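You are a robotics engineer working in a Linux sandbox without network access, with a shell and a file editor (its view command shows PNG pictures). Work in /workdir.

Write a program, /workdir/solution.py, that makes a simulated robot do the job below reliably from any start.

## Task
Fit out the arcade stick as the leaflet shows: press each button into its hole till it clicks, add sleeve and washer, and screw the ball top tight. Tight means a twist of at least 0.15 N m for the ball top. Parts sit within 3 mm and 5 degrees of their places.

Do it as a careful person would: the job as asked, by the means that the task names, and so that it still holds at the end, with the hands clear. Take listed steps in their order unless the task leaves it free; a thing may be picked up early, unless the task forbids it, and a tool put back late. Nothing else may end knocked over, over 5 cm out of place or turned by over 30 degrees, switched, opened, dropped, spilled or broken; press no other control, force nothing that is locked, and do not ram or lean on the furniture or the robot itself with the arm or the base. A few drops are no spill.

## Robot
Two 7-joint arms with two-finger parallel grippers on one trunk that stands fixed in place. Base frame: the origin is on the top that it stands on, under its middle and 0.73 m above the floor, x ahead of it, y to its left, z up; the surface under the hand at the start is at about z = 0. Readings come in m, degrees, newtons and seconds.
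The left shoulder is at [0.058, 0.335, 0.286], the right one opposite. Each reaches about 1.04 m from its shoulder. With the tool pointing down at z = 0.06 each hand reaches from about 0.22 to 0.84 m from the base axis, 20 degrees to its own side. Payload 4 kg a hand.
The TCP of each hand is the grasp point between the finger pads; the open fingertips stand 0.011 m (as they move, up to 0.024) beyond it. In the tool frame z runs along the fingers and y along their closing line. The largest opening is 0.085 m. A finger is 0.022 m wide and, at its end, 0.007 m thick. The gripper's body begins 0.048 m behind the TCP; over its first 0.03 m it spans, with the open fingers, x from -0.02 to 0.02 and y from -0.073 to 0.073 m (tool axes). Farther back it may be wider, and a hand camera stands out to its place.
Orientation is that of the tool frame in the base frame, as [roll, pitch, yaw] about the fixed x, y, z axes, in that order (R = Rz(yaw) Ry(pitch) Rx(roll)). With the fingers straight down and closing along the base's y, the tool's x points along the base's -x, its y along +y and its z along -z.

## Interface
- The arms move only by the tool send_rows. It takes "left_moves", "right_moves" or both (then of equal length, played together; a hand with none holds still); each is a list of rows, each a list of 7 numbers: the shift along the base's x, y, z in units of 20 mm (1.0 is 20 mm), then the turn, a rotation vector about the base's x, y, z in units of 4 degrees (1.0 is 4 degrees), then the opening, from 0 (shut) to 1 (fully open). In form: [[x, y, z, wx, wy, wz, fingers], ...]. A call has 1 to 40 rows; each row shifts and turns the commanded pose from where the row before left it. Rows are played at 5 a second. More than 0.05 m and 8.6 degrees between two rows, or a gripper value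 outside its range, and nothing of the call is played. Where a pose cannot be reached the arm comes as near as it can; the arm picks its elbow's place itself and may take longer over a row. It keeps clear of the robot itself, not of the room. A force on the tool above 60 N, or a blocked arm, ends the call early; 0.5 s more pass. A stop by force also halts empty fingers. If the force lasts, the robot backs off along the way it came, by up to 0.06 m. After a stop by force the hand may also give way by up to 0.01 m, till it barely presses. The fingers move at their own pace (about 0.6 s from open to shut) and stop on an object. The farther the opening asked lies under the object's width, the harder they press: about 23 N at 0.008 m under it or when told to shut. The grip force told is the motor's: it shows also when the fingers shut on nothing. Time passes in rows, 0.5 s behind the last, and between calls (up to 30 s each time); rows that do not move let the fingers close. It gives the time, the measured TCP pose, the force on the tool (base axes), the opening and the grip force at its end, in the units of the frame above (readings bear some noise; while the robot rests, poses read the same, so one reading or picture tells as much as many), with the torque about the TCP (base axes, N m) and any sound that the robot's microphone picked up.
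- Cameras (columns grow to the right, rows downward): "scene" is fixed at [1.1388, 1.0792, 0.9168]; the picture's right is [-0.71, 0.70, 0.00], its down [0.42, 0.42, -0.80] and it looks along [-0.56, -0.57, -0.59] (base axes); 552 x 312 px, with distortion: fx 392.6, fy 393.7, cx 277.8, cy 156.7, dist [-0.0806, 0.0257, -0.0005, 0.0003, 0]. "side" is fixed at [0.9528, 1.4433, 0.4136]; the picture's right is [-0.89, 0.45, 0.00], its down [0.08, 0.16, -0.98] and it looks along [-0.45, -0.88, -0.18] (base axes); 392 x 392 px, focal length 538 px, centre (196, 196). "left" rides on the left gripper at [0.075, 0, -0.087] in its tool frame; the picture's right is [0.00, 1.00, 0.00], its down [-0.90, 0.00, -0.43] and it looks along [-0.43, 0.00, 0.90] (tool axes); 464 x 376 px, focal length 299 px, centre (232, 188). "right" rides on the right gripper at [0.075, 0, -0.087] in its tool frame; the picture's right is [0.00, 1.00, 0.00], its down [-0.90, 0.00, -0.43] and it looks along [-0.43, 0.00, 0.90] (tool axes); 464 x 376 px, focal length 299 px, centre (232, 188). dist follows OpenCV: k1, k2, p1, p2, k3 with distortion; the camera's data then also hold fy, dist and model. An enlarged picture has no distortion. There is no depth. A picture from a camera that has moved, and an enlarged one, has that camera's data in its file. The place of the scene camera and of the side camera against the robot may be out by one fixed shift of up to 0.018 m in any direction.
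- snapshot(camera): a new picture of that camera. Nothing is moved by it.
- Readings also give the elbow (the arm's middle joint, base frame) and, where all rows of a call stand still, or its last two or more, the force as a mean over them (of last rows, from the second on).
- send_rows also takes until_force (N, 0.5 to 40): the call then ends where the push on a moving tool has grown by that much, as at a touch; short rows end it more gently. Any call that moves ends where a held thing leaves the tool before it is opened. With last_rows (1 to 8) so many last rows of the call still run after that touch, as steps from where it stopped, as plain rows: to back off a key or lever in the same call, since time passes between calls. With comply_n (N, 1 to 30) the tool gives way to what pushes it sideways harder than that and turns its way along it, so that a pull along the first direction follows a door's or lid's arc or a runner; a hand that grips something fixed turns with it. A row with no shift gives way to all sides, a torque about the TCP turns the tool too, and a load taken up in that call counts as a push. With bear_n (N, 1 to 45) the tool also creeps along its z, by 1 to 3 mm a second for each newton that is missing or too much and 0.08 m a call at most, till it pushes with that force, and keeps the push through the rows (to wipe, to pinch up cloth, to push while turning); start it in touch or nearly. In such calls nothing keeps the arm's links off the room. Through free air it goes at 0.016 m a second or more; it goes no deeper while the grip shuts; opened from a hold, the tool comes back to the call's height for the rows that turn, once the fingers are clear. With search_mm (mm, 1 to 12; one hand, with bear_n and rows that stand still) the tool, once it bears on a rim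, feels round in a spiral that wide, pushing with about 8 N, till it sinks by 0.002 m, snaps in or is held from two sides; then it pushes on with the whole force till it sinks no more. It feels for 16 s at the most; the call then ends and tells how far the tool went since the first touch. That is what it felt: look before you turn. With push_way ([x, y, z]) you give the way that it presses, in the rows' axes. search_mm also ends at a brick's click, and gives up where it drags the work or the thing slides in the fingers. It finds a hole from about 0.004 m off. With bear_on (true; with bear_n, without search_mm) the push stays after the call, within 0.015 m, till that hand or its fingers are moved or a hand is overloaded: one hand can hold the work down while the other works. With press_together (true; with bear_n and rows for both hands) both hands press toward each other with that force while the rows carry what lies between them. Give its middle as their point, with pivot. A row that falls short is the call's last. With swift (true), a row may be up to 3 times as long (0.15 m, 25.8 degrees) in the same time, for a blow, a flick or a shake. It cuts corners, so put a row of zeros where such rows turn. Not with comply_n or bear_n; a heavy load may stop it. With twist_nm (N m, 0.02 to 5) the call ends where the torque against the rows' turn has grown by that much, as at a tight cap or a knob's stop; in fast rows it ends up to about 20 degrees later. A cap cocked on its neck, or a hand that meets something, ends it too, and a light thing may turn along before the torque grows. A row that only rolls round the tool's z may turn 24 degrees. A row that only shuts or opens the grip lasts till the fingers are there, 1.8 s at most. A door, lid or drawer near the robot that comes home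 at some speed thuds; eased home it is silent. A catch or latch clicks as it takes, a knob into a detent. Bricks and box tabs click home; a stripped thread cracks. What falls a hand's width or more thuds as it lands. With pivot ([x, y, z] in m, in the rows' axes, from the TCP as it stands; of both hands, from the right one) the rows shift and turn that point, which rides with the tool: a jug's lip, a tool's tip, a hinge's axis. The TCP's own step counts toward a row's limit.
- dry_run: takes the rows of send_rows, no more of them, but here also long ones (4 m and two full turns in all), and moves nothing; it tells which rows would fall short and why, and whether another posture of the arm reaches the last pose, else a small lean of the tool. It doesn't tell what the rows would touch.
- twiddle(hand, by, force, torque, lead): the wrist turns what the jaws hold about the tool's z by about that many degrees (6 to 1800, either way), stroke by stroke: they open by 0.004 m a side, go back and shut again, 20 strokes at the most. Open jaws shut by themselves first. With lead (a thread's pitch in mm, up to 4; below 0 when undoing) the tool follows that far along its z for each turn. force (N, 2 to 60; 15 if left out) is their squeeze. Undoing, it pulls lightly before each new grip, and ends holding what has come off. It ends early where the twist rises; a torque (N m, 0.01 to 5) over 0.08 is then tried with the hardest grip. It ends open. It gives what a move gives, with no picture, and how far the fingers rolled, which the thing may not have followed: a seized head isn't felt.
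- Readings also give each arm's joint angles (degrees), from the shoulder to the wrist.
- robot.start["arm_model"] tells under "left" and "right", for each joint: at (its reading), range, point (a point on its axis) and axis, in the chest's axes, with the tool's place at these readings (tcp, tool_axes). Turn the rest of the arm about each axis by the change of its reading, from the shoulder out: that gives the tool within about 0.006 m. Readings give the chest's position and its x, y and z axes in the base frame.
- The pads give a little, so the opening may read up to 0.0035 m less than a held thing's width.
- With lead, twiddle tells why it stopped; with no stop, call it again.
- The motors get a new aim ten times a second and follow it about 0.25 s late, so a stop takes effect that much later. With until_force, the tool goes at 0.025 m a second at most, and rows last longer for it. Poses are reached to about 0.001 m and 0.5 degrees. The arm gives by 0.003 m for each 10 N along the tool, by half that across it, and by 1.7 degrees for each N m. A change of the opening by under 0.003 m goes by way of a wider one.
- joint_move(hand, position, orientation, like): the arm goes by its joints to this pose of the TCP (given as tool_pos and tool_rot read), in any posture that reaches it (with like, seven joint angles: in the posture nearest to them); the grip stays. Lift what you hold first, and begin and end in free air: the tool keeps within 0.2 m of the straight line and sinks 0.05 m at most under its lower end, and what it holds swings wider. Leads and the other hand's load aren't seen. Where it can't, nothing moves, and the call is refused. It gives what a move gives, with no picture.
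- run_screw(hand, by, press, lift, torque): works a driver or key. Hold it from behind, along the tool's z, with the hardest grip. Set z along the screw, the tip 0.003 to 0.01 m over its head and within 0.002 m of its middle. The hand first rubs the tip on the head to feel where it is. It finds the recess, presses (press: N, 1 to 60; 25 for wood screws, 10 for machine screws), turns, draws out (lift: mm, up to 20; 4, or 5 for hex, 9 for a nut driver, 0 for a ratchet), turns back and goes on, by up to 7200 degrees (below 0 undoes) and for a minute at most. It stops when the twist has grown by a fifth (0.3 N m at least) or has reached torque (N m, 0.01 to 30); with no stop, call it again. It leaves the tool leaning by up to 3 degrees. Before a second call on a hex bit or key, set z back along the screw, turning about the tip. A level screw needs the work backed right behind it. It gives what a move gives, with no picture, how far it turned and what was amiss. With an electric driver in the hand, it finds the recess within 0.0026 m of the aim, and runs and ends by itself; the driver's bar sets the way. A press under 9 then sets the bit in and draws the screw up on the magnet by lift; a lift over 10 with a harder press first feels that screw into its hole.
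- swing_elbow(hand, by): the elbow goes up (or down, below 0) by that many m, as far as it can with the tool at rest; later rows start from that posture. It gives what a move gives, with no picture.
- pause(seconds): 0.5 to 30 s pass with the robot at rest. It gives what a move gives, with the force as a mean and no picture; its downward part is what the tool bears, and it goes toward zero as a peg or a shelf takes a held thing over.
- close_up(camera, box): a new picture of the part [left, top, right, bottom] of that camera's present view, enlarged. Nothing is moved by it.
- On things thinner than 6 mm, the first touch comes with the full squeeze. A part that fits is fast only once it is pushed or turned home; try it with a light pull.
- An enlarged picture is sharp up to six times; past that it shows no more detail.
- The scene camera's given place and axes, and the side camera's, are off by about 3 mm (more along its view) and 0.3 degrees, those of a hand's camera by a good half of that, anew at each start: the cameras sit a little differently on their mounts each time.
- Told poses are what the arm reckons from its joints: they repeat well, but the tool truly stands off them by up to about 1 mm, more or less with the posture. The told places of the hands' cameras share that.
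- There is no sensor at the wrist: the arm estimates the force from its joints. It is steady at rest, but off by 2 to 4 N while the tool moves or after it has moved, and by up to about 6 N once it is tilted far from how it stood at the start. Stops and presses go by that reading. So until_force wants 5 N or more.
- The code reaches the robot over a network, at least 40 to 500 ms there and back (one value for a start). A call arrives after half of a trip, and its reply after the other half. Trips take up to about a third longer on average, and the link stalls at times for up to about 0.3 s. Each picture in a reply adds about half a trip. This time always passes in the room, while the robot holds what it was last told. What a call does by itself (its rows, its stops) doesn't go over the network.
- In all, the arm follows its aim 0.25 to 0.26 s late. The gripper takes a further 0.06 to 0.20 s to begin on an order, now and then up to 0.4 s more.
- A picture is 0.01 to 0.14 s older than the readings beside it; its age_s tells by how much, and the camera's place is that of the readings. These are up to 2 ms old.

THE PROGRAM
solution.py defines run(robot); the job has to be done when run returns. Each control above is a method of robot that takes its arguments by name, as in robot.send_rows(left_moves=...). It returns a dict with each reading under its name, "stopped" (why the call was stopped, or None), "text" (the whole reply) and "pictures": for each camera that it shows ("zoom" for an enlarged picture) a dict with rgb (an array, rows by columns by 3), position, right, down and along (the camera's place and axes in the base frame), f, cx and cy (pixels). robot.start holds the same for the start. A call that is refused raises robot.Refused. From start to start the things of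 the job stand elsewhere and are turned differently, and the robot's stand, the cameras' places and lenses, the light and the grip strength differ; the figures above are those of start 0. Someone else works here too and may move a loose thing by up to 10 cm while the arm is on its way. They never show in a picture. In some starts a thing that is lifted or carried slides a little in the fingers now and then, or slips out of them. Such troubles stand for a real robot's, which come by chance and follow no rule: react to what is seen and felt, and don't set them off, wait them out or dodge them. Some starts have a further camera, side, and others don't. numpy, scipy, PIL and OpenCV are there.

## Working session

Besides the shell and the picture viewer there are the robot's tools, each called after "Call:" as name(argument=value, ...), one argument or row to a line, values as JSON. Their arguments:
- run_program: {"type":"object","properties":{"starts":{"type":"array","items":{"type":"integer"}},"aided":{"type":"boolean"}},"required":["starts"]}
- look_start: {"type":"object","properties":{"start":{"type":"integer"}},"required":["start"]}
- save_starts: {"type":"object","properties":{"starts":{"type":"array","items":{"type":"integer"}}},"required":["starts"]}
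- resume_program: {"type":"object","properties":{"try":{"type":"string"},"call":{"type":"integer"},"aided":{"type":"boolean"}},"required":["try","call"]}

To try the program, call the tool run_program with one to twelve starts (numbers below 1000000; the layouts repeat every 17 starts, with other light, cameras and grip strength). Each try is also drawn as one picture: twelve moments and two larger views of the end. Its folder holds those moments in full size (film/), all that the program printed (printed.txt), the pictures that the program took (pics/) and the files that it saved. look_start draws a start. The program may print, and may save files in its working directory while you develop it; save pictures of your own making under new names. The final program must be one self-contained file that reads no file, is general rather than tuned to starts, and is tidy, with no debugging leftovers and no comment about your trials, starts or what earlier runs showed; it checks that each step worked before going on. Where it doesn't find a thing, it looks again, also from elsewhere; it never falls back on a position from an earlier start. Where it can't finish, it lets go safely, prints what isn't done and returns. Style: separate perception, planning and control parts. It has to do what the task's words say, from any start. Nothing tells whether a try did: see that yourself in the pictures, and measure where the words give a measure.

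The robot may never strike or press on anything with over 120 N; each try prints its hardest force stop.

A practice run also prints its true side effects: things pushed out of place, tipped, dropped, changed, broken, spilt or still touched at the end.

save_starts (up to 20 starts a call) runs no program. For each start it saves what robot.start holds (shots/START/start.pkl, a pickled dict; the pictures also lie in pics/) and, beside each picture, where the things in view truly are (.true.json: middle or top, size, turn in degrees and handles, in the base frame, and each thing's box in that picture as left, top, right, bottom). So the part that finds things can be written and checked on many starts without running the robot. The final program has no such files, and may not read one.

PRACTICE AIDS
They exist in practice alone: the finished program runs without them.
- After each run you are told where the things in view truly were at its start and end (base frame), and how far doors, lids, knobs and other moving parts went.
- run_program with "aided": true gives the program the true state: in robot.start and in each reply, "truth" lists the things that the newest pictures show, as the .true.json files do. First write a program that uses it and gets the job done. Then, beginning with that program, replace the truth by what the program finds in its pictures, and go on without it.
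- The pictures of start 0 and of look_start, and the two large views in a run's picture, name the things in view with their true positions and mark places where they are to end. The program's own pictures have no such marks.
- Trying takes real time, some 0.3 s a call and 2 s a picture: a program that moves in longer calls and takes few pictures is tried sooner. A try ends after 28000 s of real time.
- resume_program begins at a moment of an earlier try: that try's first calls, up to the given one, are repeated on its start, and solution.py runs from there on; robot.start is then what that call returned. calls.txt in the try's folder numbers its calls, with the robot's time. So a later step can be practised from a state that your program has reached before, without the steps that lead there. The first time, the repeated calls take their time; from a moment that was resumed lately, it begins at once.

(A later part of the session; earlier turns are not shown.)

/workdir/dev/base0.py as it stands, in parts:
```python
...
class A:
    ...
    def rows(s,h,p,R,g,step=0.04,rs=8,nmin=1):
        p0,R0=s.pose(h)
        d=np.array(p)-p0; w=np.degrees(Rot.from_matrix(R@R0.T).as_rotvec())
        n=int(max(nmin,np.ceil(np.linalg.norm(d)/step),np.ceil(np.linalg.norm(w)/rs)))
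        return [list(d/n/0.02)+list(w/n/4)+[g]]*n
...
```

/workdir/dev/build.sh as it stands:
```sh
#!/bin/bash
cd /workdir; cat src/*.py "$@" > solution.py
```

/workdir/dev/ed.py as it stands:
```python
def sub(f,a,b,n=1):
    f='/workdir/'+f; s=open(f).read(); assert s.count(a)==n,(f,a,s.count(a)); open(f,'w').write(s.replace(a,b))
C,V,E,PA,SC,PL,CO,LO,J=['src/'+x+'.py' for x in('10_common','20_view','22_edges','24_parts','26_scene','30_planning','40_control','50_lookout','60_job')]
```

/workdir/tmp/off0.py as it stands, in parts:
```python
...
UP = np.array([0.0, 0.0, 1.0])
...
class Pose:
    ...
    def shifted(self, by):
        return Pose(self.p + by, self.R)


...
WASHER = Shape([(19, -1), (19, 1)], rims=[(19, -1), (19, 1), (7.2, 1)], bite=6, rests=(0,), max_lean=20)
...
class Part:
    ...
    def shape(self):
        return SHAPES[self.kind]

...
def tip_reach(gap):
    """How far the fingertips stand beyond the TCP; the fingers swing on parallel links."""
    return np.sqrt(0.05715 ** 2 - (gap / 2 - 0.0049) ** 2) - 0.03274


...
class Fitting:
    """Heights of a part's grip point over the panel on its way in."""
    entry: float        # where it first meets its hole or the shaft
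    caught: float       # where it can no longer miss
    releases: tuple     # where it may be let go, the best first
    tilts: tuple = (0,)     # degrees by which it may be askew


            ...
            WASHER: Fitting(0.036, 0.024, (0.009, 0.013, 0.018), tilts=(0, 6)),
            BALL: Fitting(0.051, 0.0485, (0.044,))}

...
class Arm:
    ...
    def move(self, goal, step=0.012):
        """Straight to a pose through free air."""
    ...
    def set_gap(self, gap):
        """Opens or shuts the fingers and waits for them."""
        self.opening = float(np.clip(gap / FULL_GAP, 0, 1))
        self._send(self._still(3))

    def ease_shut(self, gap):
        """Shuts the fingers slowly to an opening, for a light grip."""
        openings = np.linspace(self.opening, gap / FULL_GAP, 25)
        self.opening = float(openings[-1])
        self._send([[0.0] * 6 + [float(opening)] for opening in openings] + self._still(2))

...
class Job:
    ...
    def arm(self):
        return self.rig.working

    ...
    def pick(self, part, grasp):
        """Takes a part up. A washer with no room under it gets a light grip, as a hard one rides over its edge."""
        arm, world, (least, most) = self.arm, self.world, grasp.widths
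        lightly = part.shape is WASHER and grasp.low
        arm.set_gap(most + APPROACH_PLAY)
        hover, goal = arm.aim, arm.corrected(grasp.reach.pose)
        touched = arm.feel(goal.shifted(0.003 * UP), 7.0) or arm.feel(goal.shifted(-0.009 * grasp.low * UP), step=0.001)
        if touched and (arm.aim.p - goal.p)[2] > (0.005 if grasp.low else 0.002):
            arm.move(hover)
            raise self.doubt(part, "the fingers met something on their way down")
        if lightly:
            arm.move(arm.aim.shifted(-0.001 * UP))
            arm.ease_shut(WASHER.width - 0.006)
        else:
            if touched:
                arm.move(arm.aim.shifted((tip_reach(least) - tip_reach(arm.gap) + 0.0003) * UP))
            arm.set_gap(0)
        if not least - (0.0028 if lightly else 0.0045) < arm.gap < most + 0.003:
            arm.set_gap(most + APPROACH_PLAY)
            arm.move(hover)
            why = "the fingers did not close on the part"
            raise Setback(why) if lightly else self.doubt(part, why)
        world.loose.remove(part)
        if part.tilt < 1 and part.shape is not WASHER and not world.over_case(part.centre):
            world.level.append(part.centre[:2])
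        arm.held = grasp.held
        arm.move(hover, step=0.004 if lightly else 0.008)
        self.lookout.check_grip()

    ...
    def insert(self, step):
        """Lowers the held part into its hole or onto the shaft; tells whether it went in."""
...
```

Call:
run_program(
  starts=[4,5,8,9,14,17,28,46],
  aided=true,
)

```text
start 4: the program ran to its end; ended at 537 s after 237 calls; force stops 0; side effects: stick washer is still touched; picture: runs/023_start4/film.png
truly, at the start (base frame, m): arcade stick case middle [0.577, 0.303, 0.05], turned -130.0 degrees; shaft sleeve middle [0.236, -0.004, 0.022], turned 68.0 degrees; dust washer middle [0.422, 0.076, 0.016], turned -135.0 degrees; small start button middle [0.206, -0.096, 0.013], turned -62.0 degrees; red push button middle [0.197, -0.04, 0.022], turned -75.0 degrees; yellow push button middle [0.129, 0.251, 0.016], turned 36.0 degrees; green push button middle [0.35, -0.125, 0.019], turned -37.0 degrees; blue push button middle [0.321, -0.027, 0.022], turned -167.0 degrees; white push button middle [0.341, 0.314, 0.022], turned 163.0 degrees; blue push button middle [0.158, 0.102, 0.022], turned -25.0 degrees; red push button middle [0.371, -0.075, 0.022], turned 43.0 degrees; yellow push button middle [0.242, 0.142, 0.022], turned 126.0 degrees; ball top middle [0.362, 0.134, 0.023], turned -75.0 degrees; orange t-shirt middle [0.155, -0.178, 0.032], its own corners (two of the hem, then the upper outer ends) [[0.102, -0.238, 0.001], [0.147, -0.181, 0.001], [0.259, -0.213, 0.001], [0.062, -0.163, 0.001]], the middle of its top edge [0.23, -0.135, 0.005], 20% lying open; arcade stick leaflet middle [0.661, 0.033, 0.133], turned -135.0 degrees; project mat middle [0.449, 0.216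, 0.008], turned -135.0 degrees
truly, at the end (base frame, m): arcade stick case middle [0.577, 0.303, 0.05], turned -130.0 degrees; shaft sleeve middle [0.236, -0.004, 0.022], turned 68.0 degrees; dust washer middle [0.421, 0.077, 0.017], turned -133.0 degrees; small start button middle [0.206, -0.096, 0.013], turned -62.0 degrees; red push button middle [0.197, -0.04, 0.022], turned -75.0 degrees; yellow push button middle [0.129, 0.251, 0.016], turned 36.0 degrees; green push button middle [0.35, -0.125, 0.019], turned -37.0 degrees; blue push button middle [0.321, -0.027, 0.022], turned -167.0 degrees; white push button middle [0.341, 0.314, 0.022], turned 163.0 degrees; blue push button middle [0.158, 0.102, 0.022], turned -25.0 degrees; red push button middle [0.371, -0.075, 0.022], turned 43.0 degrees; yellow push button middle [0.242, 0.142, 0.022], turned 126.0 degrees; ball top middle [0.63, 0.366, 0.101], turned -39.0 degrees; project mat middle [0.449, 0.216, 0.008], turned -135.0 degrees; arcade stick leaflet middle [0.661, 0.033, 0.133], turned -135.0 degrees; orange t-shirt middle [0.155, -0.178, 0.032], its own corners (two of the hem, then the upper outer ends) [[0.102, -0.238, 0.001], [0.147, -0.181, 0.001], [0.259, -0.213, 0.001], [0.062, -0.163, 0.001]], the middle of its top edge [0.23, -0.135, 0.005], 20% lying open
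BALL tilt 6 ok True calls 42 real 316 [('ball', array([0.63 , 0.366, 0.101]), -39.0, 0)]
WASHER ease9 yaw 37 gap 0.0375 grip 26.3 [-0.7 -0.3 16.9] tilt 0
WASHER fast yaw 11 gap 0.0381 grip 26.3 [ 1.4  0.4 16.2] tilt 2
WASHER ease6 yaw 27 gap 0.0387 grip 26.6 [-1.5 -0.8 17.2] tilt 0
WASHER ease9 yaw 44 gap 0.036 grip 26.2 [-1.2 -0.2 15.8] tilt 3
WASHER fast yaw 17 gap 0.0384 grip 27.1 [-0.4 -0.4 14.5] tilt 11
WASHER ease6 yaw 31 gap 0.0384 grip 21.2 [ 0.8 -0.3 17.2] tilt 0
WASHER ease9 yaw 5 gap 0.0372 grip 26.3 [-1.1 -0.2 17. ] tilt 0
WASHER fast yaw 20 gap 0.0387 grip 26.7 [ 0.1 -0.6 15.7] tilt 3
WASHER ease6 yaw 37 gap 0.0381 grip 16.1 [-0.8  0.4 16.7] tilt 2
WASHER ease9 yaw 11 gap 0.0381 grip 25.8 [ 0.4 -0.4 16.5] tilt 0
WASHER fast yaw 25 gap 0.0387 grip 27.3 [ 0.1  0.4 14.7] tilt 5
WASHER ease6 yaw 43 gap 0.0363 grip 13.2 [ 0.5 -0.3 16.2] tilt 2
WASHER ease9 yaw 17 gap 0.0387 grip 26.5 [-0.3 -0.1 16.9] tilt 2
WASHER fast yaw 33 gap 0.0384 grip 27.3 [-1.  -0.2 15.5] tilt 5
WASHER ease6 yaw 7 gap 0.0372 grip 15.4 [-0.8 -0.7 16.5] tilt 2
WASHER ease9 yaw 21 gap 0.0391 grip 26.5 [ 0.2 -0.7 16.5] tilt 3
WASHER fast yaw 38 gap 0.0375 grip 26.9 [ 0.6  0.1 16. ] tilt 3
WASHER ease6 yaw 11 gap 0.0381 grip 21.2 [ 1.1 -0.  16.3] tilt 0
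WASHER ease9 yaw 26 gap 0.0387 grip 25.9 [-0.5 -0.2 15.8] tilt 1
WASHER fast yaw 43 gap 0.036 grip 26.9 [-1.7 -0.5 13.8] tilt 8
WASHER ease6 yaw 17 gap 0.0387 grip 20.8 [ 0.3 -0.3 14.7] tilt 3
WASHER ease9 yaw 32 gap 0.0384 grip 26.4 [-1.4  0.3 15.9] tilt 1
WASHER fast yaw 6 gap 0.0372 grip 26.2 [-0.7 -0.6 16.2] tilt 0
out of time
calls 238 t 537.0

start 5: the program ran to its end; ended at 548 s after 229 calls; force stops 0; side effects: stick washer is still touched; picture: runs/023_start5/film.png
truly, at the start (base frame, m): arcade stick case middle [0.54, 0.379, 0.05], turned 1.0 degrees; shaft sleeve middle [0.395, -0.023, 0.022], turned 127.0 degrees; dust washer middle [0.457, 0.111, 0.016], turned -135.0 degrees; small start button middle [0.44, 0.038, 0.022], turned 130.0 degrees; red push button middle [0.253, 0.156, 0.022], turned 32.0 degrees; yellow push button middle [0.324, 0.136, 0.022], turned 104.0 degrees; green push button middle [0.362, 0.212, 0.022], turned -39.0 degrees; blue push button middle [0.285, 0.081, 0.022], turned -79.0 degrees; white push button middle [0.204, 0.245, 0.016], turned 44.0 degrees; blue push button middle [0.144, 0.191, 0.016], turned 39.0 degrees; red push button middle [0.276, 0.252, 0.022], turned 134.0 degrees; yellow push button middle [0.338, -0.096, 0.022], turned 135.0 degrees; ball top middle [0.24, 0.016, 0.023], turned -130.0 degrees; orange t-shirt middle [0.19, -0.143, 0.032], its own corners (two of the hem, then the upper outer ends) [[0.137, -0.202, 0.001], [0.182, -0.145, 0.001], [0.294, -0.178, 0.001], [0.097, -0.128, 0.001]], the middle of its top edge [0.265, -0.1, 0.005], 20% lying open; project mat middle [0.484, 0.251, 0.008], turned -135.0 degrees
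truly, at the end (base frame, m): arcade stick case middle [0.54, 0.38, 0.05], turned 1.0 degrees; shaft sleeve middle [0.395, -0.023, 0.022], turned 127.0 degrees; dust washer middle [0.459, 0.115, 0.036], turned -119.0 degrees; small start button middle [0.44, 0.038, 0.022], turned 130.0 degrees; red push button middle [0.253, 0.156, 0.022], turned 32.0 degrees; yellow push button middle [0.324, 0.136, 0.022], turned 104.0 degrees; green push button middle [0.362, 0.212, 0.022], turned -39.0 degrees; blue push button middle [0.285, 0.081, 0.022], turned -79.0 degrees; white push button middle [0.204, 0.245, 0.016], turned 44.0 degrees; blue push button middle [0.144, 0.191, 0.016], turned 39.0 degrees; red push button middle [0.276, 0.252, 0.022], turned 134.0 degrees; yellow push button middle [0.338, -0.096, 0.022], turned 135.0 degrees; ball top middle [0.457, 0.38, 0.1], turned -16.0 degrees; project mat middle [0.484, 0.251, 0.008], turned -135.0 degrees; arcade stick leaflet middle [0.656, 0.037, 0.133], turned -135.0 degrees; orange t-shirt middle [0.19, -0.143, 0.032], its own corners (two of the hem, then the upper outer ends) [[0.137, -0.202, 0.001], [0.182, -0.145, 0.001], [0.294, -0.178, 0.001], [0.097, -0.128, 0.001]], the middle of its top edge [0.265, -0.1, 0.005], 20% lying open
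BALL tilt 3 ok True calls 41 real 287 [('ball', array([0.457, 0.38 , 0.1  ]), -16.0, 2)]
WASHER ease9 yaw 2 gap 0.0361 grip 21.4 [-2.2  0.2 17.1] tilt 0
WASHER fast yaw 17 gap 0.0389 grip 37.3 [-0.9  0.5 16. ] tilt 3
WASHER ease6 yaw 34 gap 0.0381 grip 22.1 [-1.1 -0.2 16.3] tilt 1
WASHER ease9 yaw 7 gap 0.0375 grip 29.1 [-0.6 -0.  17.1] tilt 0
WASHER fast yaw 23 gap 0.0392 grip 37.0 [ 0.8  0.4 16.2] tilt 2
WASHER ease6 yaw 40 gap 0.0361 grip 14.0 [ 0.1  0.1 17.2] tilt 4
WASHER ease9 yaw 17 gap 0.0389 grip 36.5 [ 0.  -0.3 17.3] tilt 0
WASHER fast yaw 33 gap 0.0381 grip 36.5 [-0.5  0.5 15.7] tilt 5
WASHER ease6 yaw 7 gap 0.0375 grip 17.8 [ 1.4  0.5 16.9] tilt 0
WASHER ease9 yaw 22 gap 0.0392 grip 35.9 [ 1.1 -0.3 16.8] tilt 1
WASHER fast yaw 39 gap 0.0364 grip 37.3 [-1.6  0.2 15.3] tilt 5
WASHER ease6 yaw 16 gap 0.0389 grip 21.4 [ 0.4 -0.2 15.9] tilt 2
WASHER ease9 yaw 33 gap 0.0384 grip 35.8 [ 0.5  0.5 17.3] tilt 0
WASHER fast yaw 6 gap 0.0372 grip 36.3 [ 0.   0.2 15.5] tilt 4
WASHER ease6 yaw 20 gap 0.0389 grip 21.3 [ 1.4  0.6 15.8] tilt 1
WASHER ease9 yaw 36 gap 0.0375 grip 28.5 [ 0.9  0.5 16.7] tilt 1
WASHER fast yaw 10 gap 0.0381 grip 37.4 [-0.5  0.  16. ] tilt 2
WASHER ease6 yaw 26 gap 0.0389 grip 22.1 [ 0.7 -0.2 17. ] tilt 1
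WASHER ease9 yaw 43 gap 0.0361 grip 21.2 [ 0.8  0.  17. ] tilt 1
WASHER fast yaw 17 gap 0.0389 grip 36.5 [ 0.1 -0.1 15.7] tilt 3
WASHER ease6 yaw 34 gap 0.0384 grip 21.5 [ 1.6 -0.2 15.7] tilt 3
WASHER ease9 yaw 7 gap 0.0375 grip 28.9 [ 1.2 -0.2 16.7] tilt 1
WASHER fast yaw 22 gap 0.0017 grip 30.7 [-3.6  0.1 16.6] tilt 90
calls 229 t 547.3

start 8: the program ran to its end; ended at 583 s after 222 calls; force stops 0; side effects: none; picture: runs/023_start8/film.png
truly, at the start (base frame, m): arcade stick case middle [0.504, 0.362, 0.05], turned -117.0 degrees; shaft sleeve middle [0.226, 0.338, 0.016], turned 85.0 degrees; dust washer middle [0.457, 0.111, 0.016], turned -135.0 degrees; small start button middle [0.419, -0.094, 0.016], turned 40.0 degrees; red push button middle [0.249, 0.124, 0.022], turned -21.0 degrees; yellow push button middle [0.185, 0.156, 0.022], turned 174.0 degrees; green push button middle [0.361, 0.105, 0.022], turned -80.0 degrees; blue push button middle [0.192, 0.306, 0.016], turned -114.0 degrees; white push button middle [0.335, 0.233, 0.022], turned 154.0 degrees; blue push button middle [0.458, 0.03, 0.022], turned 80.0 degrees; red push button middle [0.38, 0.181, 0.022], turned -3.0 degrees; yellow push button middle [0.375, -0.023, 0.022], turned 3.0 degrees; ball top middle [0.193, 0.042, 0.023], turned -33.0 degrees; orange t-shirt middle [0.19, -0.143, 0.032], its own corners (two of the hem, then the upper outer ends) [[0.137, -0.202, 0.001], [0.182, -0.145, 0.001], [0.294, -0.178, 0.001], [0.097, -0.128, 0.001]], the middle of its top edge [0.265, -0.1, 0.005], 20% lying open; project mat middle [0.484, 0.251, 0.008], turned -135.0 degrees
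truly, at the end (base frame, m): arcade stick case middle [0.503, 0.363, 0.05], turned -116.0 degrees; shaft sleeve middle [0.226, 0.338, 0.016], turned 85.0 degrees; dust washer middle [0.457, 0.111, 0.016], turned -112.0 degrees; small start button middle [0.419, -0.094, 0.016], turned 40.0 degrees; red push button middle [0.249, 0.124, 0.022], turned -21.0 degrees; yellow push button middle [0.185, 0.156, 0.022], turned 174.0 degrees; green push button middle [0.361, 0.105, 0.022], turned -80.0 degrees; blue push button middle [0.192, 0.306, 0.016], turned -114.0 degrees; white push button middle [0.335, 0.233, 0.022], turned 154.0 degrees; blue push button middle [0.458, 0.03, 0.022], turned 80.0 degrees; red push button middle [0.38, 0.181, 0.022], turned -3.0 degrees; yellow push button middle [0.375, -0.023, 0.022], turned 3.0 degrees; ball top middle [0.539, 0.437, 0.1], turned 95.0 degrees; project mat middle [0.484, 0.251, 0.008], turned -135.0 degrees; arcade stick leaflet middle [0.676, 0.059, 0.133], turned -135.0 degrees; orange t-shirt middle [0.19, -0.143, 0.032], its own corners (two of the hem, then the upper outer ends) [[0.137, -0.202, 0.001], [0.182, -0.145, 0.001], [0.294, -0.178, 0.001], [0.097, -0.128, 0.001]], the middle of its top edge [0.265, -0.1, 0.005], 20% lying open
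BALL tilt 3 ok True calls 44 real 302 [('ball', array([0.539, 0.437, 0.1  ]), 95.0, 2)]
WASHER ease9 yaw 7 gap 0.0363 grip 34.5 [ 0.8  0.5 17. ] tilt 1
WASHER fast yaw 17 gap 0.0389 grip 35.1 [ 0.   0.  17.4] tilt 3
WASHER ease6 yaw 33 gap 0.0383 grip 27.0 [ 0.1  0.1 17.1] tilt 2
WASHER ease9 yaw 6 gap 0.036 grip 33.7 [ 2.1  0.1 16.2] tilt 2
WASHER fast yaw 17 gap 0.0389 grip 35.0 [ 0.7 -0.2 16.1] tilt 4
WASHER ease6 yaw 33 gap 0.0383 grip 33.7 [-0.3  0.2 17.2] tilt 0
WASHER ease9 yaw 6 gap 0.0363 grip 34.4 [-1.2  0.4 17.6] tilt 2
WASHER fast yaw 16 gap 0.0389 grip 34.4 [-0.4  0.  16.6] tilt 3
WASHER ease6 yaw 32 gap 0.0383 grip 34.9 [ 0.1  0.3 17.7] tilt 2
WASHER ease9 yaw 6 gap 0.0363 grip 34.2 [ 0.   0.7 17.7] tilt 1
WASHER fast yaw 18 gap 0.0389 grip 34.6 [ 2.9  0.6 16.2] tilt 5
WASHER ease6 yaw 33 gap 0.0383 grip 34.4 [ 1.2 -0.4 17.1] tilt 1
WASHER ease9 yaw 6 gap 0.0363 grip 34.1 [ 1.5 -0.6 17.3] tilt 0
WASHER fast yaw 17 gap 0.0389 grip 34.8 [-0.  -0.5 17.2] tilt 1
WASHER ease6 yaw 34 gap 0.0383 grip 27.2 [ 1.1  0.5 16.8] tilt 2
WASHER ease9 yaw 7 gap 0.0376 grip 34.0 [ 0.7  0.8 17.6] tilt 1
WASHER fast yaw 22 gap 0.0393 grip 34.5 [-0.4 -0.3 17.4] tilt 2
WASHER ease6 yaw 39 gap 0.0373 grip 20.8 [-0.6  0.3 18. ] tilt 2
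WASHER ease9 yaw 20 gap 0.0393 grip 34.1 [ 1.3 -0.5 18.5] tilt 2
WASHER fast yaw 37 gap 0.0376 grip 34.4 [ 0.9  0.3 17.3] tilt 4
WASHER ease6 yaw 10 gap 0.038 grip 27.1 [ 1.3  0.3 17.8] tilt 2
out of time
calls 223 t 583.0

start 9: the program ran to its end; ended at 538 s after 222 calls; force stops 0; side effects: stick washer is still touched; picture: runs/023_start9/film.png
truly, at the start (base frame, m): arcade stick case middle [0.514, 0.359, 0.05], turned -147.0 degrees; shaft sleeve middle [0.107, 0.07, 0.022], turned 100.0 degrees; dust washer middle [0.422, 0.076, 0.016], turned -135.0 degrees; small start button middle [0.402, -0.004, 0.022], turned 167.0 degrees; red push button middle [0.2, -0.009, 0.022], turned 51.0 degrees; yellow push button middle [0.359, 0.086, 0.022], turned 52.0 degrees; green push button middle [0.227, 0.122, 0.022], turned -130.0 degrees; blue push button middle [0.292, 0.218, 0.022], turned 53.0 degrees; white push button middle [0.203, 0.217, 0.019], turned 114.0 degrees; blue push button middle [0.311, 0.163, 0.022], turned 40.0 degrees; red push button middle [0.221, 0.333, 0.016], turned 16.0 degrees; yellow push button middle [0.346, -0.106, 0.022], turned 87.0 degrees; ball top middle [0.292, 0.097, 0.023], turned 48.0 degrees; orange t-shirt middle [0.155, -0.179, 0.032], its own corners (two of the hem, then the upper outer ends) [[0.102, -0.238, 0.001], [0.147, -0.181, 0.001], [0.259, -0.213, 0.001], [0.062, -0.163, 0.001]], the middle of its top edge [0.23, -0.135, 0.005], 20% lying open; project mat middle [0.449, 0.216, 0.008], turned -135.0 degrees; arcade stick leaflet middle [0.654, 0.024, 0.133], turned -135.0 degrees
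truly, at the end (base frame, m): arcade stick case middle [0.514, 0.358, 0.05], turned -147.0 degrees; shaft sleeve middle [0.107, 0.07, 0.022], turned 100.0 degrees; dust washer middle [0.422, 0.076, 0.017], turned -148.0 degrees; small start button middle [0.402, -0.004, 0.022], turned 167.0 degrees; red push button middle [0.2, -0.009, 0.022], turned 51.0 degrees; yellow push button middle [0.359, 0.086, 0.022], turned 52.0 degrees; green push button middle [0.227, 0.122, 0.022], turned -130.0 degrees; blue push button middle [0.292, 0.218, 0.022], turned 53.0 degrees; white push button middle [0.203, 0.217, 0.019], turned 114.0 degrees; blue push button middle [0.311, 0.163, 0.022], turned 40.0 degrees; red push button middle [0.221, 0.333, 0.016], turned 16.0 degrees; yellow push button middle [0.346, -0.106, 0.022], turned 87.0 degrees; ball top middle [0.583, 0.403, 0.101], turned 94.0 degrees; project mat middle [0.449, 0.216, 0.008], turned -135.0 degrees; arcade stick leaflet middle [0.654, 0.024, 0.133], turned -135.0 degrees; orange t-shirt middle [0.155, -0.179, 0.032], its own corners (two of the hem, then the upper outer ends) [[0.102, -0.238, 0.001], [0.147, -0.181, 0.001], [0.259, -0.213, 0.001], [0.062, -0.163, 0.001]], the middle of its top edge [0.23, -0.135, 0.005], 20% lying open
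BALL tilt 3 ok True calls 46 real 320 [('ball', array([0.583, 0.403, 0.101]), 94.0, 0)]
WASHER ease6 yaw 34 gap 0.0385 grip 11.9 [-1.7  0.3 16.5] tilt 1
WASHER ease9 yaw 7 gap 0.0376 grip 15.7 [-1.3  0.2 17.3] tilt 0
WASHER fast yaw 22 gap 0.0392 grip 20.1 [-0.9 -0.4 16.7] tilt 3
WASHER ease6 yaw 39 gap 0.0363 grip 7.4 [-0.1  0.6 17.6] tilt 1
WASHER ease9 yaw 17 gap 0.0387 grip 19.8 [ 0.2  0.  17.7] tilt 0
WASHER fast yaw 33 gap 0.0381 grip 20.0 [ 0.1  0.9 16.7] tilt 5
WASHER ease6 yaw 8 gap 0.0376 grip 11.5 [-0.1  0.1 17.9] tilt 0
WASHER ease9 yaw 24 gap 0.0392 grip 20.0 [-1.9  0.3 18.5] tilt 0
WASHER fast yaw 41 gap 0.0363 grip 20.1 [ 1.   0.4 17.2] tilt 1
WASHER ease6 yaw 18 gap 0.0387 grip 11.3 [ 0.1 -0.1 18. ] tilt 2
WASHER ease9 yaw 34 gap 0.0381 grip 19.5 [-1.6  0.7 18.4] tilt 0
WASHER fast yaw 9 gap 0.0381 grip 19.6 [-0.2  0.1 18. ] tilt 1
WASHER ease6 yaw 25 gap 0.0392 grip 11.4 [-0.   0.5 17.6] tilt 0
WASHER ease9 yaw 42 gap 0.0361 grip 11.8 [ 0.3  0.6 18. ] tilt 0
WASHER fast yaw 17 gap 0.0387 grip 19.5 [ 0.   0.6 16.5] tilt 3
WASHER ease6 yaw 33 gap 0.0385 grip 11.6 [ 0.9  0.3 18. ] tilt 0
WASHER ease9 yaw 6 gap 0.0372 grip 15.2 [-1.1  0.6 18.2] tilt 0
WASHER fast yaw 21 gap 0.0392 grip 19.3 [-0.7  0.  17.5] tilt 2
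WASHER ease6 yaw 37 gap 0.0376 grip 9.7 [ 0.6  0.3 17.8] tilt 0
WASHER ease9 yaw 11 gap 0.0385 grip 19.5 [-0.7  0.2 18.6] tilt 0
WASHER fast yaw 27 gap 0.0387 grip 19.7 [ 0.5  0.4 17.8] tilt 1
out of time
calls 223 t 538.3

start 14: the program ran to its end; ended at 549 s after 225 calls; force stops 0; side effects: stick washer is still touched; picture: runs/023_start14/film.png
truly, at the start (base frame, m): arcade stick case middle [0.518, 0.378, 0.05], turned 176.0 degrees; shaft sleeve middle [0.195, 0.146, 0.022], turned 79.0 degrees; dust washer middle [0.422, 0.076, 0.016], turned -135.0 degrees; small start button middle [0.089, 0.007, 0.013], turned -30.0 degrees; red push button middle [0.1, 0.224, 0.016], turned -82.0 degrees; yellow push button middle [0.191, 0.262, 0.016], turned 153.0 degrees; green push button middle [0.377, -0.049, 0.022], turned 94.0 degrees; blue push button middle [0.178, 0.098, 0.022], turned 167.0 degrees; white push button middle [0.26, -0.014, 0.022], turned -128.0 degrees; blue push button middle [0.24, 0.201, 0.022], turned 59.0 degrees; red push button middle [0.385, 0.127, 0.022], turned 16.0 degrees; yellow push button middle [0.247, 0.089, 0.022], turned 30.0 degrees; ball top middle [0.322, 0.266, 0.023], turned -83.0 degrees; orange t-shirt middle [0.155, -0.179, 0.032], its own corners (two of the hem, then the upper outer ends) [[0.102, -0.238, 0.001], [0.147, -0.181, 0.001], [0.259, -0.213, 0.001], [0.062, -0.163, 0.001]], the middle of its top edge [0.23, -0.135, 0.005], 20% lying open
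truly, at the end (base frame, m): arcade stick case middle [0.518, 0.378, 0.05], turned 176.0 degrees; shaft sleeve middle [0.195, 0.146, 0.022], turned 79.0 degrees; dust washer middle [0.427, 0.077, 0.037], turned -129.0 degrees; small start button middle [0.089, 0.007, 0.013], turned -30.0 degrees; red push button middle [0.1, 0.224, 0.016], turned -82.0 degrees; yellow push button middle [0.191, 0.262, 0.016], turned 153.0 degrees; green push button middle [0.377, -0.049, 0.022], turned 94.0 degrees; blue push button middle [0.178, 0.098, 0.022], turned 167.0 degrees; white push button middle [0.26, -0.014, 0.022], turned -128.0 degrees; blue push button middle [0.24, 0.201, 0.022], turned 59.0 degrees; red push button middle [0.385, 0.127, 0.022], turned 16.0 degrees; yellow push button middle [0.247, 0.089, 0.022], turned 30.0 degrees; ball top middle [0.599, 0.371, 0.101], turned -134.0 degrees; project mat middle [0.449, 0.216, 0.008], turned -135.0 degrees; arcade stick leaflet middle [0.667, 0.038, 0.133], turned -135.0 degrees; orange t-shirt middle [0.155, -0.179, 0.032], its own corners (two of the hem, then the upper outer ends) [[0.102, -0.238, 0.001], [0.147, -0.181, 0.001], [0.259, -0.213, 0.001], [0.062, -0.163, 0.001]], the middle of its top edge [0.23, -0.135, 0.005], 20% lying open
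BALL tilt 6 ok True calls 44 real 327 [('ball', array([0.599, 0.371, 0.101]), -134.0, 0)]
WASHER fast yaw 7 gap 0.0364 grip 38.3 [-3.4 -0.3 15.9] tilt 6
WASHER ease6 yaw 16 gap 0.0389 grip 22.6 [ 0.8 -0.7 17.2] tilt 0
WASHER ease9 yaw 31 gap 0.0389 grip 38.5 [-1.2 -0.4 17.2] tilt 2
WASHER fast yaw 4 gap 0.0364 grip 38.3 [ 0.4 -0.8 15.5] tilt 5
WASHER ease6 yaw 18 gap 0.0389 grip 22.0 [-1.1 -0.9 17.8] tilt 0
WASHER ease9 yaw 34 gap 0.0379 grip 38.2 [-0.2 -0.1 17.4] tilt 2
WASHER fast yaw 8 gap 0.0376 grip 38.9 [-0.3 -1.1 16.4] tilt 3
WASHER ease6 yaw 23 gap 0.0391 grip 22.8 [-0.7 -0.8 17.2] tilt 1
WASHER ease9 yaw 40 gap 0.036 grip 30.3 [ 0.2 -0.2 16.9] tilt 1
WASHER fast yaw 17 gap 0.0389 grip 38.4 [-0.3 -1.2 16.9] tilt 2
WASHER ease6 yaw 33 gap 0.0384 grip 22.8 [-2.6 -0.7 16.5] tilt 1
WASHER ease9 yaw 6 gap 0.0364 grip 30.7 [-2.1 -0.4 16.7] tilt 0
WASHER fast yaw 16 gap 0.0389 grip 38.6 [-1.7 -0.7 15.5] tilt 2
WASHER ease6 yaw 33 gap 0.0384 grip 22.5 [-0.3  0.2 16.7] tilt 1
WASHER ease9 yaw 6 gap 0.0372 grip 37.6 [-0.9 -0.6 16.3] tilt 1
WASHER fast yaw 22 gap 0.0391 grip 38.6 [-0.3 -0.7 14.9] tilt 3
WASHER ease6 yaw 39 gap 0.036 grip 16.0 [ 0.8 -0.4 15.1] tilt 1
WASHER ease9 yaw 17 gap 0.0389 grip 38.0 [-0.7 -0.8 16.6] tilt 0
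WASHER fast yaw 34 gap 0.0379 grip 38.9 [ 0.8 -1.3 14.8] tilt 5
WASHER ease6 yaw 8 gap 0.0376 grip 22.6 [-1.2 -0.  15.4] tilt 3
WASHER ease9 yaw 22 gap 0.0391 grip 38.2 [-0.3 -0.8 16.6] tilt 0
WASHER fast yaw 39 gap 0.0364 grip 38.9 [-4.8 -0.3 15. ] tilt 3
out of time
calls 226 t 548.9

start 17: the program ran to its end; ended at 582 s after 237 calls; force stops 0; side effects: stick washer is still touched; picture: runs/023_start17/film.png
truly, at the start (base frame, m): arcade stick case middle [0.559, 0.412, 0.05], turned -121.0 degrees; shaft sleeve middle [0.202, 0.105, 0.022], turned -111.0 degrees; dust washer middle [0.422, 0.146, 0.016], turned -135.0 degrees; small start button middle [0.168, 0.223, 0.022], turned -9.0 degrees; red push button middle [0.101, 0.04, 0.016], turned -163.0 degrees; yellow push button middle [0.38, 0.052, 0.022], turned 136.0 degrees; green push button middle [0.135, 0.236, 0.016], turned -148.0 degrees; blue push button middle [0.28, 0.249, 0.022], turned 165.0 degrees; white push button middle [0.346, 0.228, 0.022], turned -118.0 degrees; blue push button middle [0.289, 0.349, 0.022], turned 134.0 degrees; red push button middle [0.324, -0.04, 0.022], turned -144.0 degrees; yellow push button middle [0.269, 0.132, 0.022], turned -102.0 degrees; ball top middle [0.226, 0.035, 0.023], turned 78.0 degrees; orange t-shirt middle [0.155, -0.108, 0.032], its own corners (two of the hem, then the upper outer ends) [[0.102, -0.167, 0.001], [0.147, -0.11, 0.001], [0.259, -0.143, 0.001], [0.062, -0.092, 0.001]], the middle of its top edge [0.23, -0.065, 0.005], 20% lying open; project mat middle [0.449, 0.286, 0.008], turned -135.0 degrees
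truly, at the end (base frame, m): arcade stick case middle [0.559, 0.412, 0.05], turned -121.0 degrees; shaft sleeve middle [0.202, 0.105, 0.022], turned -111.0 degrees; dust washer middle [0.422, 0.145, 0.016], turned -139.0 degrees; small start button middle [0.168, 0.223, 0.022], turned -9.0 degrees; red push button middle [0.101, 0.04, 0.016], turned -163.0 degrees; yellow push button middle [0.38, 0.052, 0.022], turned 136.0 degrees; green push button middle [0.135, 0.236, 0.016], turned -148.0 degrees; blue push button middle [0.28, 0.249, 0.022], turned 165.0 degrees; white push button middle [0.346, 0.228, 0.022], turned -118.0 degrees; blue push button middle [0.289, 0.349, 0.022], turned 134.0 degrees; red push button middle [0.324, -0.04, 0.022], turned -144.0 degrees; yellow push button middle [0.269, 0.132, 0.022], turned -102.0 degrees; ball top middle [0.601, 0.482, 0.101], turned 151.0 degrees; project mat middle [0.449, 0.286, 0.008], turned -135.0 degrees; arcade stick leaflet middle [0.656, 0.1, 0.133], turned -136.0 degrees; orange t-shirt middle [0.155, -0.108, 0.032], its own corners (two of the hem, then the upper outer ends) [[0.102, -0.167, 0.001], [0.147, -0.11, 0.001], [0.259, -0.143, 0.001], [0.062, -0.092, 0.001]], the middle of its top edge [0.23, -0.065, 0.005], 20% lying open
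BALL tilt 3 ok True calls 42 real 294 [('ball', array([0.601, 0.482, 0.101]), 151.0, 0)]
WASHER fast yaw 23 gap 0.0391 grip 31.9 [-1.8 -0.1 16.3] tilt 1
WASHER ease6 yaw 40 gap 0.0372 grip 15.6 [-0.3 -0.3 15.9] tilt 2
WASHER ease9 yaw 15 gap 0.0388 grip 32.0 [ 0.7 -0.3 15.8] tilt 2
WASHER fast yaw 31 gap 0.0384 grip 31.9 [-1.  -0.5 15.6] tilt 5
WASHER ease6 yaw 5 gap 0.0365 grip 12.3 [ 1.9 -0.6 15.8] tilt 2
WASHER ease9 yaw 17 gap 0.0388 grip 31.6 [-0.5  0.3 16.5] tilt 3
WASHER fast yaw 33 gap 0.0384 grip 31.8 [ 0.5 -0.2 16.4] tilt 0
WASHER ease6 yaw 6 gap 0.0372 grip 15.3 [-0.9 -0.1 16.3] tilt 2
WASHER ease9 yaw 21 gap 0.0391 grip 31.5 [ 0.6  0.2 16.4] tilt 0
WASHER fast yaw 38 gap 0.0376 grip 31.4 [ 1.  -0.7 15.5] tilt 4
WASHER ease6 yaw 12 gap 0.038 grip 18.6 [-0.4 -0.3 15.9] tilt 1
WASHER ease9 yaw 26 gap 0.0388 grip 30.8 [-1.2 -0.6 16.3] tilt 0
WASHER fast yaw 44 gap 0.0361 grip 31.6 [-0.7 -0.6 15.3] tilt 3
WASHER ease6 yaw 17 gap 0.0388 grip 19.1 [-1.1 -0.2 16.1] tilt 1
WASHER ease9 yaw 34 gap 0.0384 grip 31.2 [ 0.6  0.2 15.8] tilt 2
WASHER fast yaw 7 gap 0.0376 grip 31.6 [-0.4 -0.5 15.2] tilt 3
WASHER ease6 yaw 23 gap 0.0391 grip 18.6 [-2.  -0.4 15. ] tilt 1
WASHER ease9 yaw 40 gap 0.0361 grip 17.2 [-0.6 -0.4 16. ] tilt 1
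WASHER fast yaw 17 gap 0.0388 grip 31.6 [-1.3 -0.6 14.8] tilt 2
WASHER ease6 yaw 34 gap 0.0384 grip 18.7 [-1.6 -0.5 16.2] tilt 1
WASHER ease9 yaw 7 gap 0.0372 grip 25.0 [ 1.  -0.4 15.2] tilt 0
WASHER fast yaw 22 gap 0.0388 grip 32.2 [ 0.8 -0.2 14.6] tilt 4
WASHER ease6 yaw 39 gap 0.0372 grip 15.2 [-0.2 -0.6 15.5] tilt 2
out of time
calls 238 t 581.8

start 28: the program ran to its end; ended at 340 s after 107 calls; force stops 0; side effects: none; picture: runs/023_start28/film.png
truly, at the start (base frame, m): arcade stick case middle [0.32, 0.23, 0.05], turned -7.0 degrees; shaft sleeve middle [0.414, -0.17, 0.022], turned -45.0 degrees; dust washer middle [0.445, -0.048, 0.016], turned -90.0 degrees; small start button middle [0.468, -0.272, 0.022], turned 47.0 degrees; red push button middle [0.148, -0.199, 0.016], turned 88.0 degrees; yellow push button middle [0.522, -0.285, 0.022], turned -127.0 degrees; green push button middle [0.387, -0.26, 0.022], turned 24.0 degrees; blue push button middle [0.223, -0.055, 0.022], turned 169.0 degrees; white push button middle [0.333, -0.041, 0.022], turned 117.0 degrees; blue push button middle [0.21, -0.217, 0.022], turned 8.0 degrees; red push button middle [0.216, -0.112, 0.022], turned 30.0 degrees; yellow push button middle [0.313, -0.172, 0.022], turned 84.0 degrees; ball top middle [0.518, -0.178, 0.023], turned 113.0 degrees; orange t-shirt middle [0.436, -0.417, 0.032], its own corners (two of the hem, then the upper outer ends) [[0.44, -0.496, 0.001], [0.432, -0.424, 0.001], [0.534, -0.368, 0.001], [0.359, -0.472, 0.001]], the middle of its top edge [0.458, -0.333, 0.005], 20% lying open; project mat middle [0.365, 0.07, 0.008], turned -90.0 degrees; arcade stick leaflet middle [0.637, 0.07, 0.133], turned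 -90.0 degrees
truly, at the end (base frame, m): arcade stick case middle [0.32, 0.23, 0.05], turned -7.0 degrees; shaft sleeve middle [0.414, -0.17, 0.022], turned -45.0 degrees; dust washer middle [0.452, -0.046, 0.016], turned -98.0 degrees; small start button middle [0.468, -0.272, 0.022], turned 47.0 degrees; red push button middle [0.148, -0.199, 0.016], turned 88.0 degrees; yellow push button middle [0.522, -0.285, 0.022], turned -127.0 degrees; green push button middle [0.387, -0.26, 0.022], turned 24.0 degrees; blue push button middle [0.223, -0.055, 0.022], turned 169.0 degrees; white push button middle [0.333, -0.041, 0.022], turned 117.0 degrees; blue push button middle [0.21, -0.217, 0.022], turned 8.0 degrees; red push button middle [0.216, -0.112, 0.022], turned 30.0 degrees; yellow push button middle [0.313, -0.172, 0.022], turned 84.0 degrees; ball top middle [0.238, 0.24, 0.1], turned -85.0 degrees; project mat middle [0.365, 0.07, 0.008], turned -90.0 degrees; arcade stick leaflet middle [0.637, 0.07, 0.133], turned -90.0 degrees; orange t-shirt middle [0.436, -0.417, 0.032], its own corners (two of the hem, then the upper outer ends) [[0.44, -0.496, 0.001], [0.432, -0.424, 0.001], [0.534, -0.368, 0.001], [0.359, -0.472, 0.001]], the middle of its top edge [0.458, -0.333, 0.005], 20% lying open
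BALL tilt 6 ok True calls 43 real 314 [('ball', array([0.238, 0.24 , 0.1  ]), -85.0, 1)]
WASHER ease9 yaw 15 gap 0.0385 grip 43.6 [-1.2 -0.2 16.7] tilt 1
WASHER fast yaw 30 gap 0.0385 grip 44.0 [-0.7 -0.3 15.2] tilt 3
WASHER ease6 yaw 3 gap 0.0359 grip 25.9 [ 1.7  0.3 16.3] tilt 1
WASHER ease9 yaw 17 gap 0.0389 grip 43.1 [-0.9 -0.  15.2] tilt 1
WASHER fast yaw 34 gap 0.0381 grip 43.6 [ 1.5  0.2 15.6] tilt 4
WASHER ease6 yaw 7 gap 0.0377 grip 34.3 [-0.3 -0.  16.1] tilt 2
WASHER ease9 yaw 23 gap 0.0389 grip 43.0 [ 1.  -0.2 16. ] tilt 1
odd ('washer', array([ 0.452, -0.046,  0.016]), -98.0, 20)
calls 107 t 339.7

start 46: the program ran to its end; ended at 555 s after 228 calls; force stops 0; side effects: none; picture: runs/023_start46/film.png
truly, at the start (base frame, m): arcade stick case middle [0.294, 0.284, 0.05], turned 42.0 degrees; shaft sleeve middle [0.228, -0.105, 0.022], turned -88.0 degrees; dust washer middle [0.445, 0.052, 0.016], turned -90.0 degrees; small start button middle [0.192, -0.05, 0.016], turned 104.0 degrees; red push button middle [0.496, -0.108, 0.022], turned -74.0 degrees; yellow push button middle [0.37, -0.102, 0.022], turned -178.0 degrees; green push button middle [0.196, -0.234, 0.016], turned -120.0 degrees; blue push button middle [0.302, -0.09, 0.022], turned 80.0 degrees; white push button middle [0.219, 0.009, 0.022], turned -82.0 degrees; blue push button middle [0.422, -0.126, 0.022], turned -24.0 degrees; red push button middle [0.136, -0.113, 0.016], turned -110.0 degrees; yellow push button middle [0.477, -0.162, 0.022], turned -80.0 degrees; ball top middle [0.401, -0.008, 0.023], turned 27.0 degrees; project mat middle [0.365, 0.17, 0.008], turned -90.0 degrees; arcade stick leaflet middle [0.645, 0.161, 0.133],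 turned -90.0 degrees; orange t-shirt middle [0.436, -0.317, 0.032], its own corners (two of the hem, then the upper outer ends) [[0.44, -0.396, 0.001], [0.432, -0.324, 0.001], [0.534, -0.268, 0.001], [0.359, -0.372, 0.001]], the middle of its top edge [0.458, -0.233, 0.005], 20% lying open
truly, at the end (base frame, m): arcade stick case middle [0.293, 0.285, 0.05], turned 42.0 degrees; shaft sleeve middle [0.228, -0.105, 0.022], turned -88.0 degrees; dust washer middle [0.445, 0.052, 0.016], turned -113.0 degrees; small start button middle [0.192, -0.05, 0.016], turned 104.0 degrees; red push button middle [0.496, -0.108, 0.022], turned -74.0 degrees; yellow push button middle [0.37, -0.102, 0.022], turned -178.0 degrees; green push button middle [0.196, -0.234, 0.016], turned -120.0 degrees; blue push button middle [0.302, -0.09, 0.022], turned 80.0 degrees; white push button middle [0.219, 0.009, 0.022], turned -82.0 degrees; blue push button middle [0.422, -0.126, 0.022], turned -24.0 degrees; red push button middle [0.136, -0.113, 0.016], turned -110.0 degrees; yellow push button middle [0.477, -0.162, 0.022], turned -80.0 degrees; ball top middle [0.23, 0.231, 0.099], turned 50.0 degrees; project mat middle [0.365, 0.17, 0.008], turned -90.0 degrees; arcade stick leaflet middle [0.645, 0.161, 0.133], turned -90.0 degrees; orange t-shirt middle [0.436, -0.317, 0.032], its own corners (two of the hem, then the upper outer ends) [[0.44, -0.396, 0.001], [0.432, -0.324, 0.001], [0.534, -0.268, 0.001], [0.359, -0.372, 0.001]], the middle of its top edge [0.458, -0.233, 0.005], 20% lying open
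BALL tilt 6 ok True calls 42 real 304 [('ball', array([0.23 , 0.231, 0.099]), 50.0, 2)]
WASHER ease9 yaw 24 gap 0.0391 grip 22.7 [-0.4 -0.8 16.8] tilt 2
WASHER fast yaw 41 gap 0.0363 grip 23.8 [-0.2 -0.8 16.3] tilt 5
WASHER ease6 yaw 17 gap 0.0389 grip 18.7 [-0.  -0.6 16.6] tilt 4
WASHER ease9 yaw 34 gap 0.038 grip 23.1 [ 0.6 -0.2 16.8] tilt 3
WASHER fast yaw 8 gap 0.0375 grip 23.6 [ 1.4 -0.2 17. ] tilt 4
WASHER ease6 yaw 23 gap 0.0391 grip 18.8 [-0.1 -0.2 18.3] tilt 1
WASHER ease9 yaw 40 gap 0.0363 grip 23.7 [ 1.9 -0.8 18.1] tilt 1
WASHER fast yaw 17 gap 0.0389 grip 23.7 [ 0.4 -0.6 18.3] tilt 3
WASHER ease6 yaw 34 gap 0.0384 grip 13.4 [-0.3 -0.1 18.3] tilt 1
WASHER ease9 yaw 7 gap 0.0375 grip 23.7 [-0.9 -1.8 18.5] tilt 1
WASHER fast yaw 22 gap 0.0391 grip 23.5 [ 0.2 -0.8 18.9] tilt 0
WASHER ease6 yaw 39 gap 0.0363 grip 11.0 [ 0.7 -0.6 18.8] tilt 0
WASHER ease9 yaw 18 gap 0.0389 grip 23.8 [-0.8 -0.8 18.7] tilt 0
WASHER fast yaw 35 gap 0.038 grip 24.1 [-0.8 -0.9 18.8] tilt 1
WASHER ease6 yaw 7 gap 0.0375 grip 13.8 [ 0.5 -0.6 18.3] tilt 1
WASHER ease9 yaw 22 gap 0.0391 grip 23.8 [-1.  -0.7 18.6] tilt 2
WASHER fast yaw 39 gap 0.0361 grip 23.7 [-1.  -0.9 16.5] tilt 7
WASHER ease6 yaw 16 gap 0.0389 grip 18.9 [-1.  -0.4 18.6] tilt 2
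WASHER ease9 yaw 33 gap 0.0384 grip 23.6 [-0.1 -0.3 18.3] tilt 0
WASHER fast yaw 6 gap 0.0373 grip 23.5 [-0.2 -0.7 19.1] tilt 0
WASHER ease6 yaw 23 gap 0.0391 grip 18.6 [-1.8 -0.6 19.4] tilt 0
WASHER ease9 yaw 40 gap 0.0363 grip 22.9 [ 2.  -0.3 19.2] tilt 0
out of time
calls 229 t 554.5
```

```bash
cd /workdir && python3 - <<'EOF'
import sys; sys.path.insert(0,'dev')
from ed import *
sub(PL,'BALL: Fitting(0.051, 0.0485, (0.044,))}','BALL: Fitting(0.051, 0.0485, (0.044,), tilts=(0, 3, 6))}')
sub(PL,'tilts: tuple = (0,)     # degrees by which it may be askew','tilts: tuple = (0,)     # degrees by which it may be askew, the best first')
sub(J,'''        """Takes a part up. A washer with no room under it gets a light grip, as a hard one rides over its edge."""
''','''        """Takes a part up.

        The fingers shut slowly on the washer, lest it tip; with no room under it a hard grip would ride over its edge.
        """
''')
sub(J,'''            arm.move(arm.aim.shifted(-0.001 * UP))
            arm.ease_shut(WASHER.width - 0.006)
        else:
            if touched:
                arm.move(arm.aim.shifted((tip_reach(least) - tip_reach(arm.gap) + 0.0003) * UP))
            arm.set_gap(0)
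''','''            arm.move(arm.aim.shifted(-0.001 * UP))
        elif touched:
            arm.move(arm.aim.shifted((tip_reach(least) - tip_reach(arm.gap) + 0.0003) * UP))
        if part.shape is WASHER:
            arm.ease_shut(WASHER.width - (0.006 if lightly else 0.0095))
        else:
            arm.set_gap(0)
''')
sub(CO,'"""Shuts the fingers slowly to an opening, for a light grip."""','"""Shuts the fingers slowly to an opening; how far that lies under the part\'s width sets the squeeze."""')
EOF
dev/build.sh; python3 dev/lint.py; export OMP_NUM_THREADS=1 OPENBLAS_NUM_THREADS=1; grep -n "want" dev/kin.py
```

```text
once: []
undefined: set()
long: [] lines 2441
43:        want=rows[-1,6]*S.FULL_GAP; P=s.pose(h)
44:        if s.held and want>0.005:
46:        if not s.held and want<0.001:
51:        s.r[h+'_finger_gap']=s.held.span if s.held and want<0.005 else want; s.r[h+'_gripper_force']=25*bool(s.held)
```

```bash
cd /workdir && python3 - <<'EOF'
import sys; sys.path.insert(0,'dev')
from ed import *
f='/workdir/dev/kin.py'
sub(f,"if s.held and want>0.005:","if s.held and want>s.held.shape.width:")
sub(f,"if not s.held and want<0.001:","if not s.held and (want<0.001 or len(rows)==27 and not rows[:,:6].any()):")
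sub(f,"s.held.span if s.held and want<0.005 else want","s.held.span if s.held else want")
EOF
export OMP_NUM_THREADS=1 OPENBLAS_NUM_THREADS=1; time (seq 0 16 | xargs -n1 -P2 timeout 280 python3 -u dev/kin.py 2>&1 | cut -c1-330)
```

```text
< truncated: earlier output is in /tmp/bash_jobs.1000/58cdc183b6c0/stdout >
gers did not close on the part.
Step 11 (washer): the part was not found.
Step 11 (washer): the part was not found.
Step 11 (washer): the fingers did not close on the part.
Step 11 (washer): the fingers did not close on the part.
Step 11 (washer): the fingers did not close on the part.
Step 11 (washer): the fingers did not close on the part.
Step 11 (washer): the part was not found.
Step 11 (washer): the fingers did not close on the part.
Step 11 (washer): the fingers did not close on the part.
Step 11 (washer): the part was not found.
Step 11 (washer): the fingers did not close on the part.
Step 11 (washer): the fingers did not close on the part.
Step 11 (washer): the part was not found.
Step 11 (washer): the fingers did not close on the part.
Step 11 (washer): the fingers did not close on the part.
Step 11 (washer): the part was not found.
Step 11 (washer): the fingers did not close on the part.
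Step 11 (washer): the part was not found.
Not done: washer, ball
L 2 sim 1706 calls 854 cpu 176 l:start0/0 l:red0/0 l:yellow0/0 l:green0/9 l:blue0/0 l:white0/0 l:blue0/0 l:red0/0 l:yellow15/18 l:sleeve0/18
Step 11 (washer): the fingers did not close on the part.
Step 11 (washer): the part was not found.
Step 11 (washer): the fingers did not close on the part.
Step 11 (washer): the fingers did not close on the part.
Step 11 (washer): the part was not found.
Not done: washer, ball
L 3 sim 1718 calls 870 cpu 198 l:start0/0 l:red0/19 l:yellow0/0 l:green0/19 l:blue0/0 l:white0/0 l:blue0/0 l:red85/87 down86 l:red86/44 down0 l:red0/0 l:yellow0/0 l:sleeve0/0
Step 11 (washer): the fingers did not close on the part.
Step 11 (washer): the fingers did not close on the part.
Step 11 (washer): the part was not found.
Step 11 (washer): the fingers did not close on the part.
Step 11 (washer): the fingers did not close on the part.
Step 11 (washer): the part was not found.
Step 11 (washer): the fingers did not close on the part.
Step 11 (washer): the fingers did not close on the part.
Step 11 (washer): the fingers did not close on the part.
Step 11 (washer): the fingers did not close on the part.
Step 11 (washer): the part was not found.
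Step 11 (washer): the fingers did not close on the part.
Step 11 (washer): the fingers did not close on the part.
Step 11 (washer): the part was not found.
Step 11 (washer): the fingers did not close on the part.
Step 11 (washer): the fingers did not close on the part.
Step 11 (washer): the part was not found.
Step 11 (washer): the part was not found.
Step 11 (washer): the fingers did not close on the part.
Step 11 (washer): the fingers did not close on the part.
Step 11 (washer): the fingers did not close on the part.
Step 11 (washer): the fingers did not close on the part.
Step 11 (washer): the part was not found.
Step 11 (washer): the part was not found.
Step 11 (washer): the fingers did not close on the part.
Step 11 (washer): the fingers did not close on the part.
Step 11 (washer): the fingers did not close on the part.
Step 11 (washer): the fingers did not close on the part.
Step 11 (washer): the part was not found.
Step 11 (washer): the part was not found.
Step 11 (washer): the fingers did not close on the part.
Step 11 (washer): the fingers did not close on the part.
Step 11 (washer): the fingers did not close on the part.
Step 11 (washer): the fingers did not close on the part.
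Step 11 (washer): the part was not found.
Step 11 (washer): the part was not found.
Step 11 (washer): the fingers did not close on the part.
Step 11 (washer): the fingers did not close on the part.
Step 11 (washer): the fingers did not close on the part.
Step 11 (washer): the fingers did not close on the part.
Step 11 (washer): the part was not found.
Step 11 (washer): the fingers did not close on the part.
Step 11 (washer): the part was not found.
Not done: washer, ball
L 4 sim 1732 calls 883 cpu 164 l:start85/85 down86 l:start86/45 down0 l:start0/0 l:red0/0 l:yellow0/0 l:green18/0 l:blue0/0 l:white0/0 l:blue0/0 l:red0/0 l:yellow0/29
Still running in the background as job /tmp/bash_jobs.1000/58cdc183b6c0 (pid 10440).Traceback (most recent call last):
  File "<stdin>", line 4, in <module>
  File "/workdir/dev/ed.py", line 2, in sub
    f='/workdir/'+f; s=open(f).read(); assert s.count(a)==n,(f,a,s.count(a)); open(f,'w').write(s.replace(a,b))
                       ~~~~^^^
FileNotFoundError: [Errno 2] No such file or directory: '/workdir//workdir/dev/kin.py'
```

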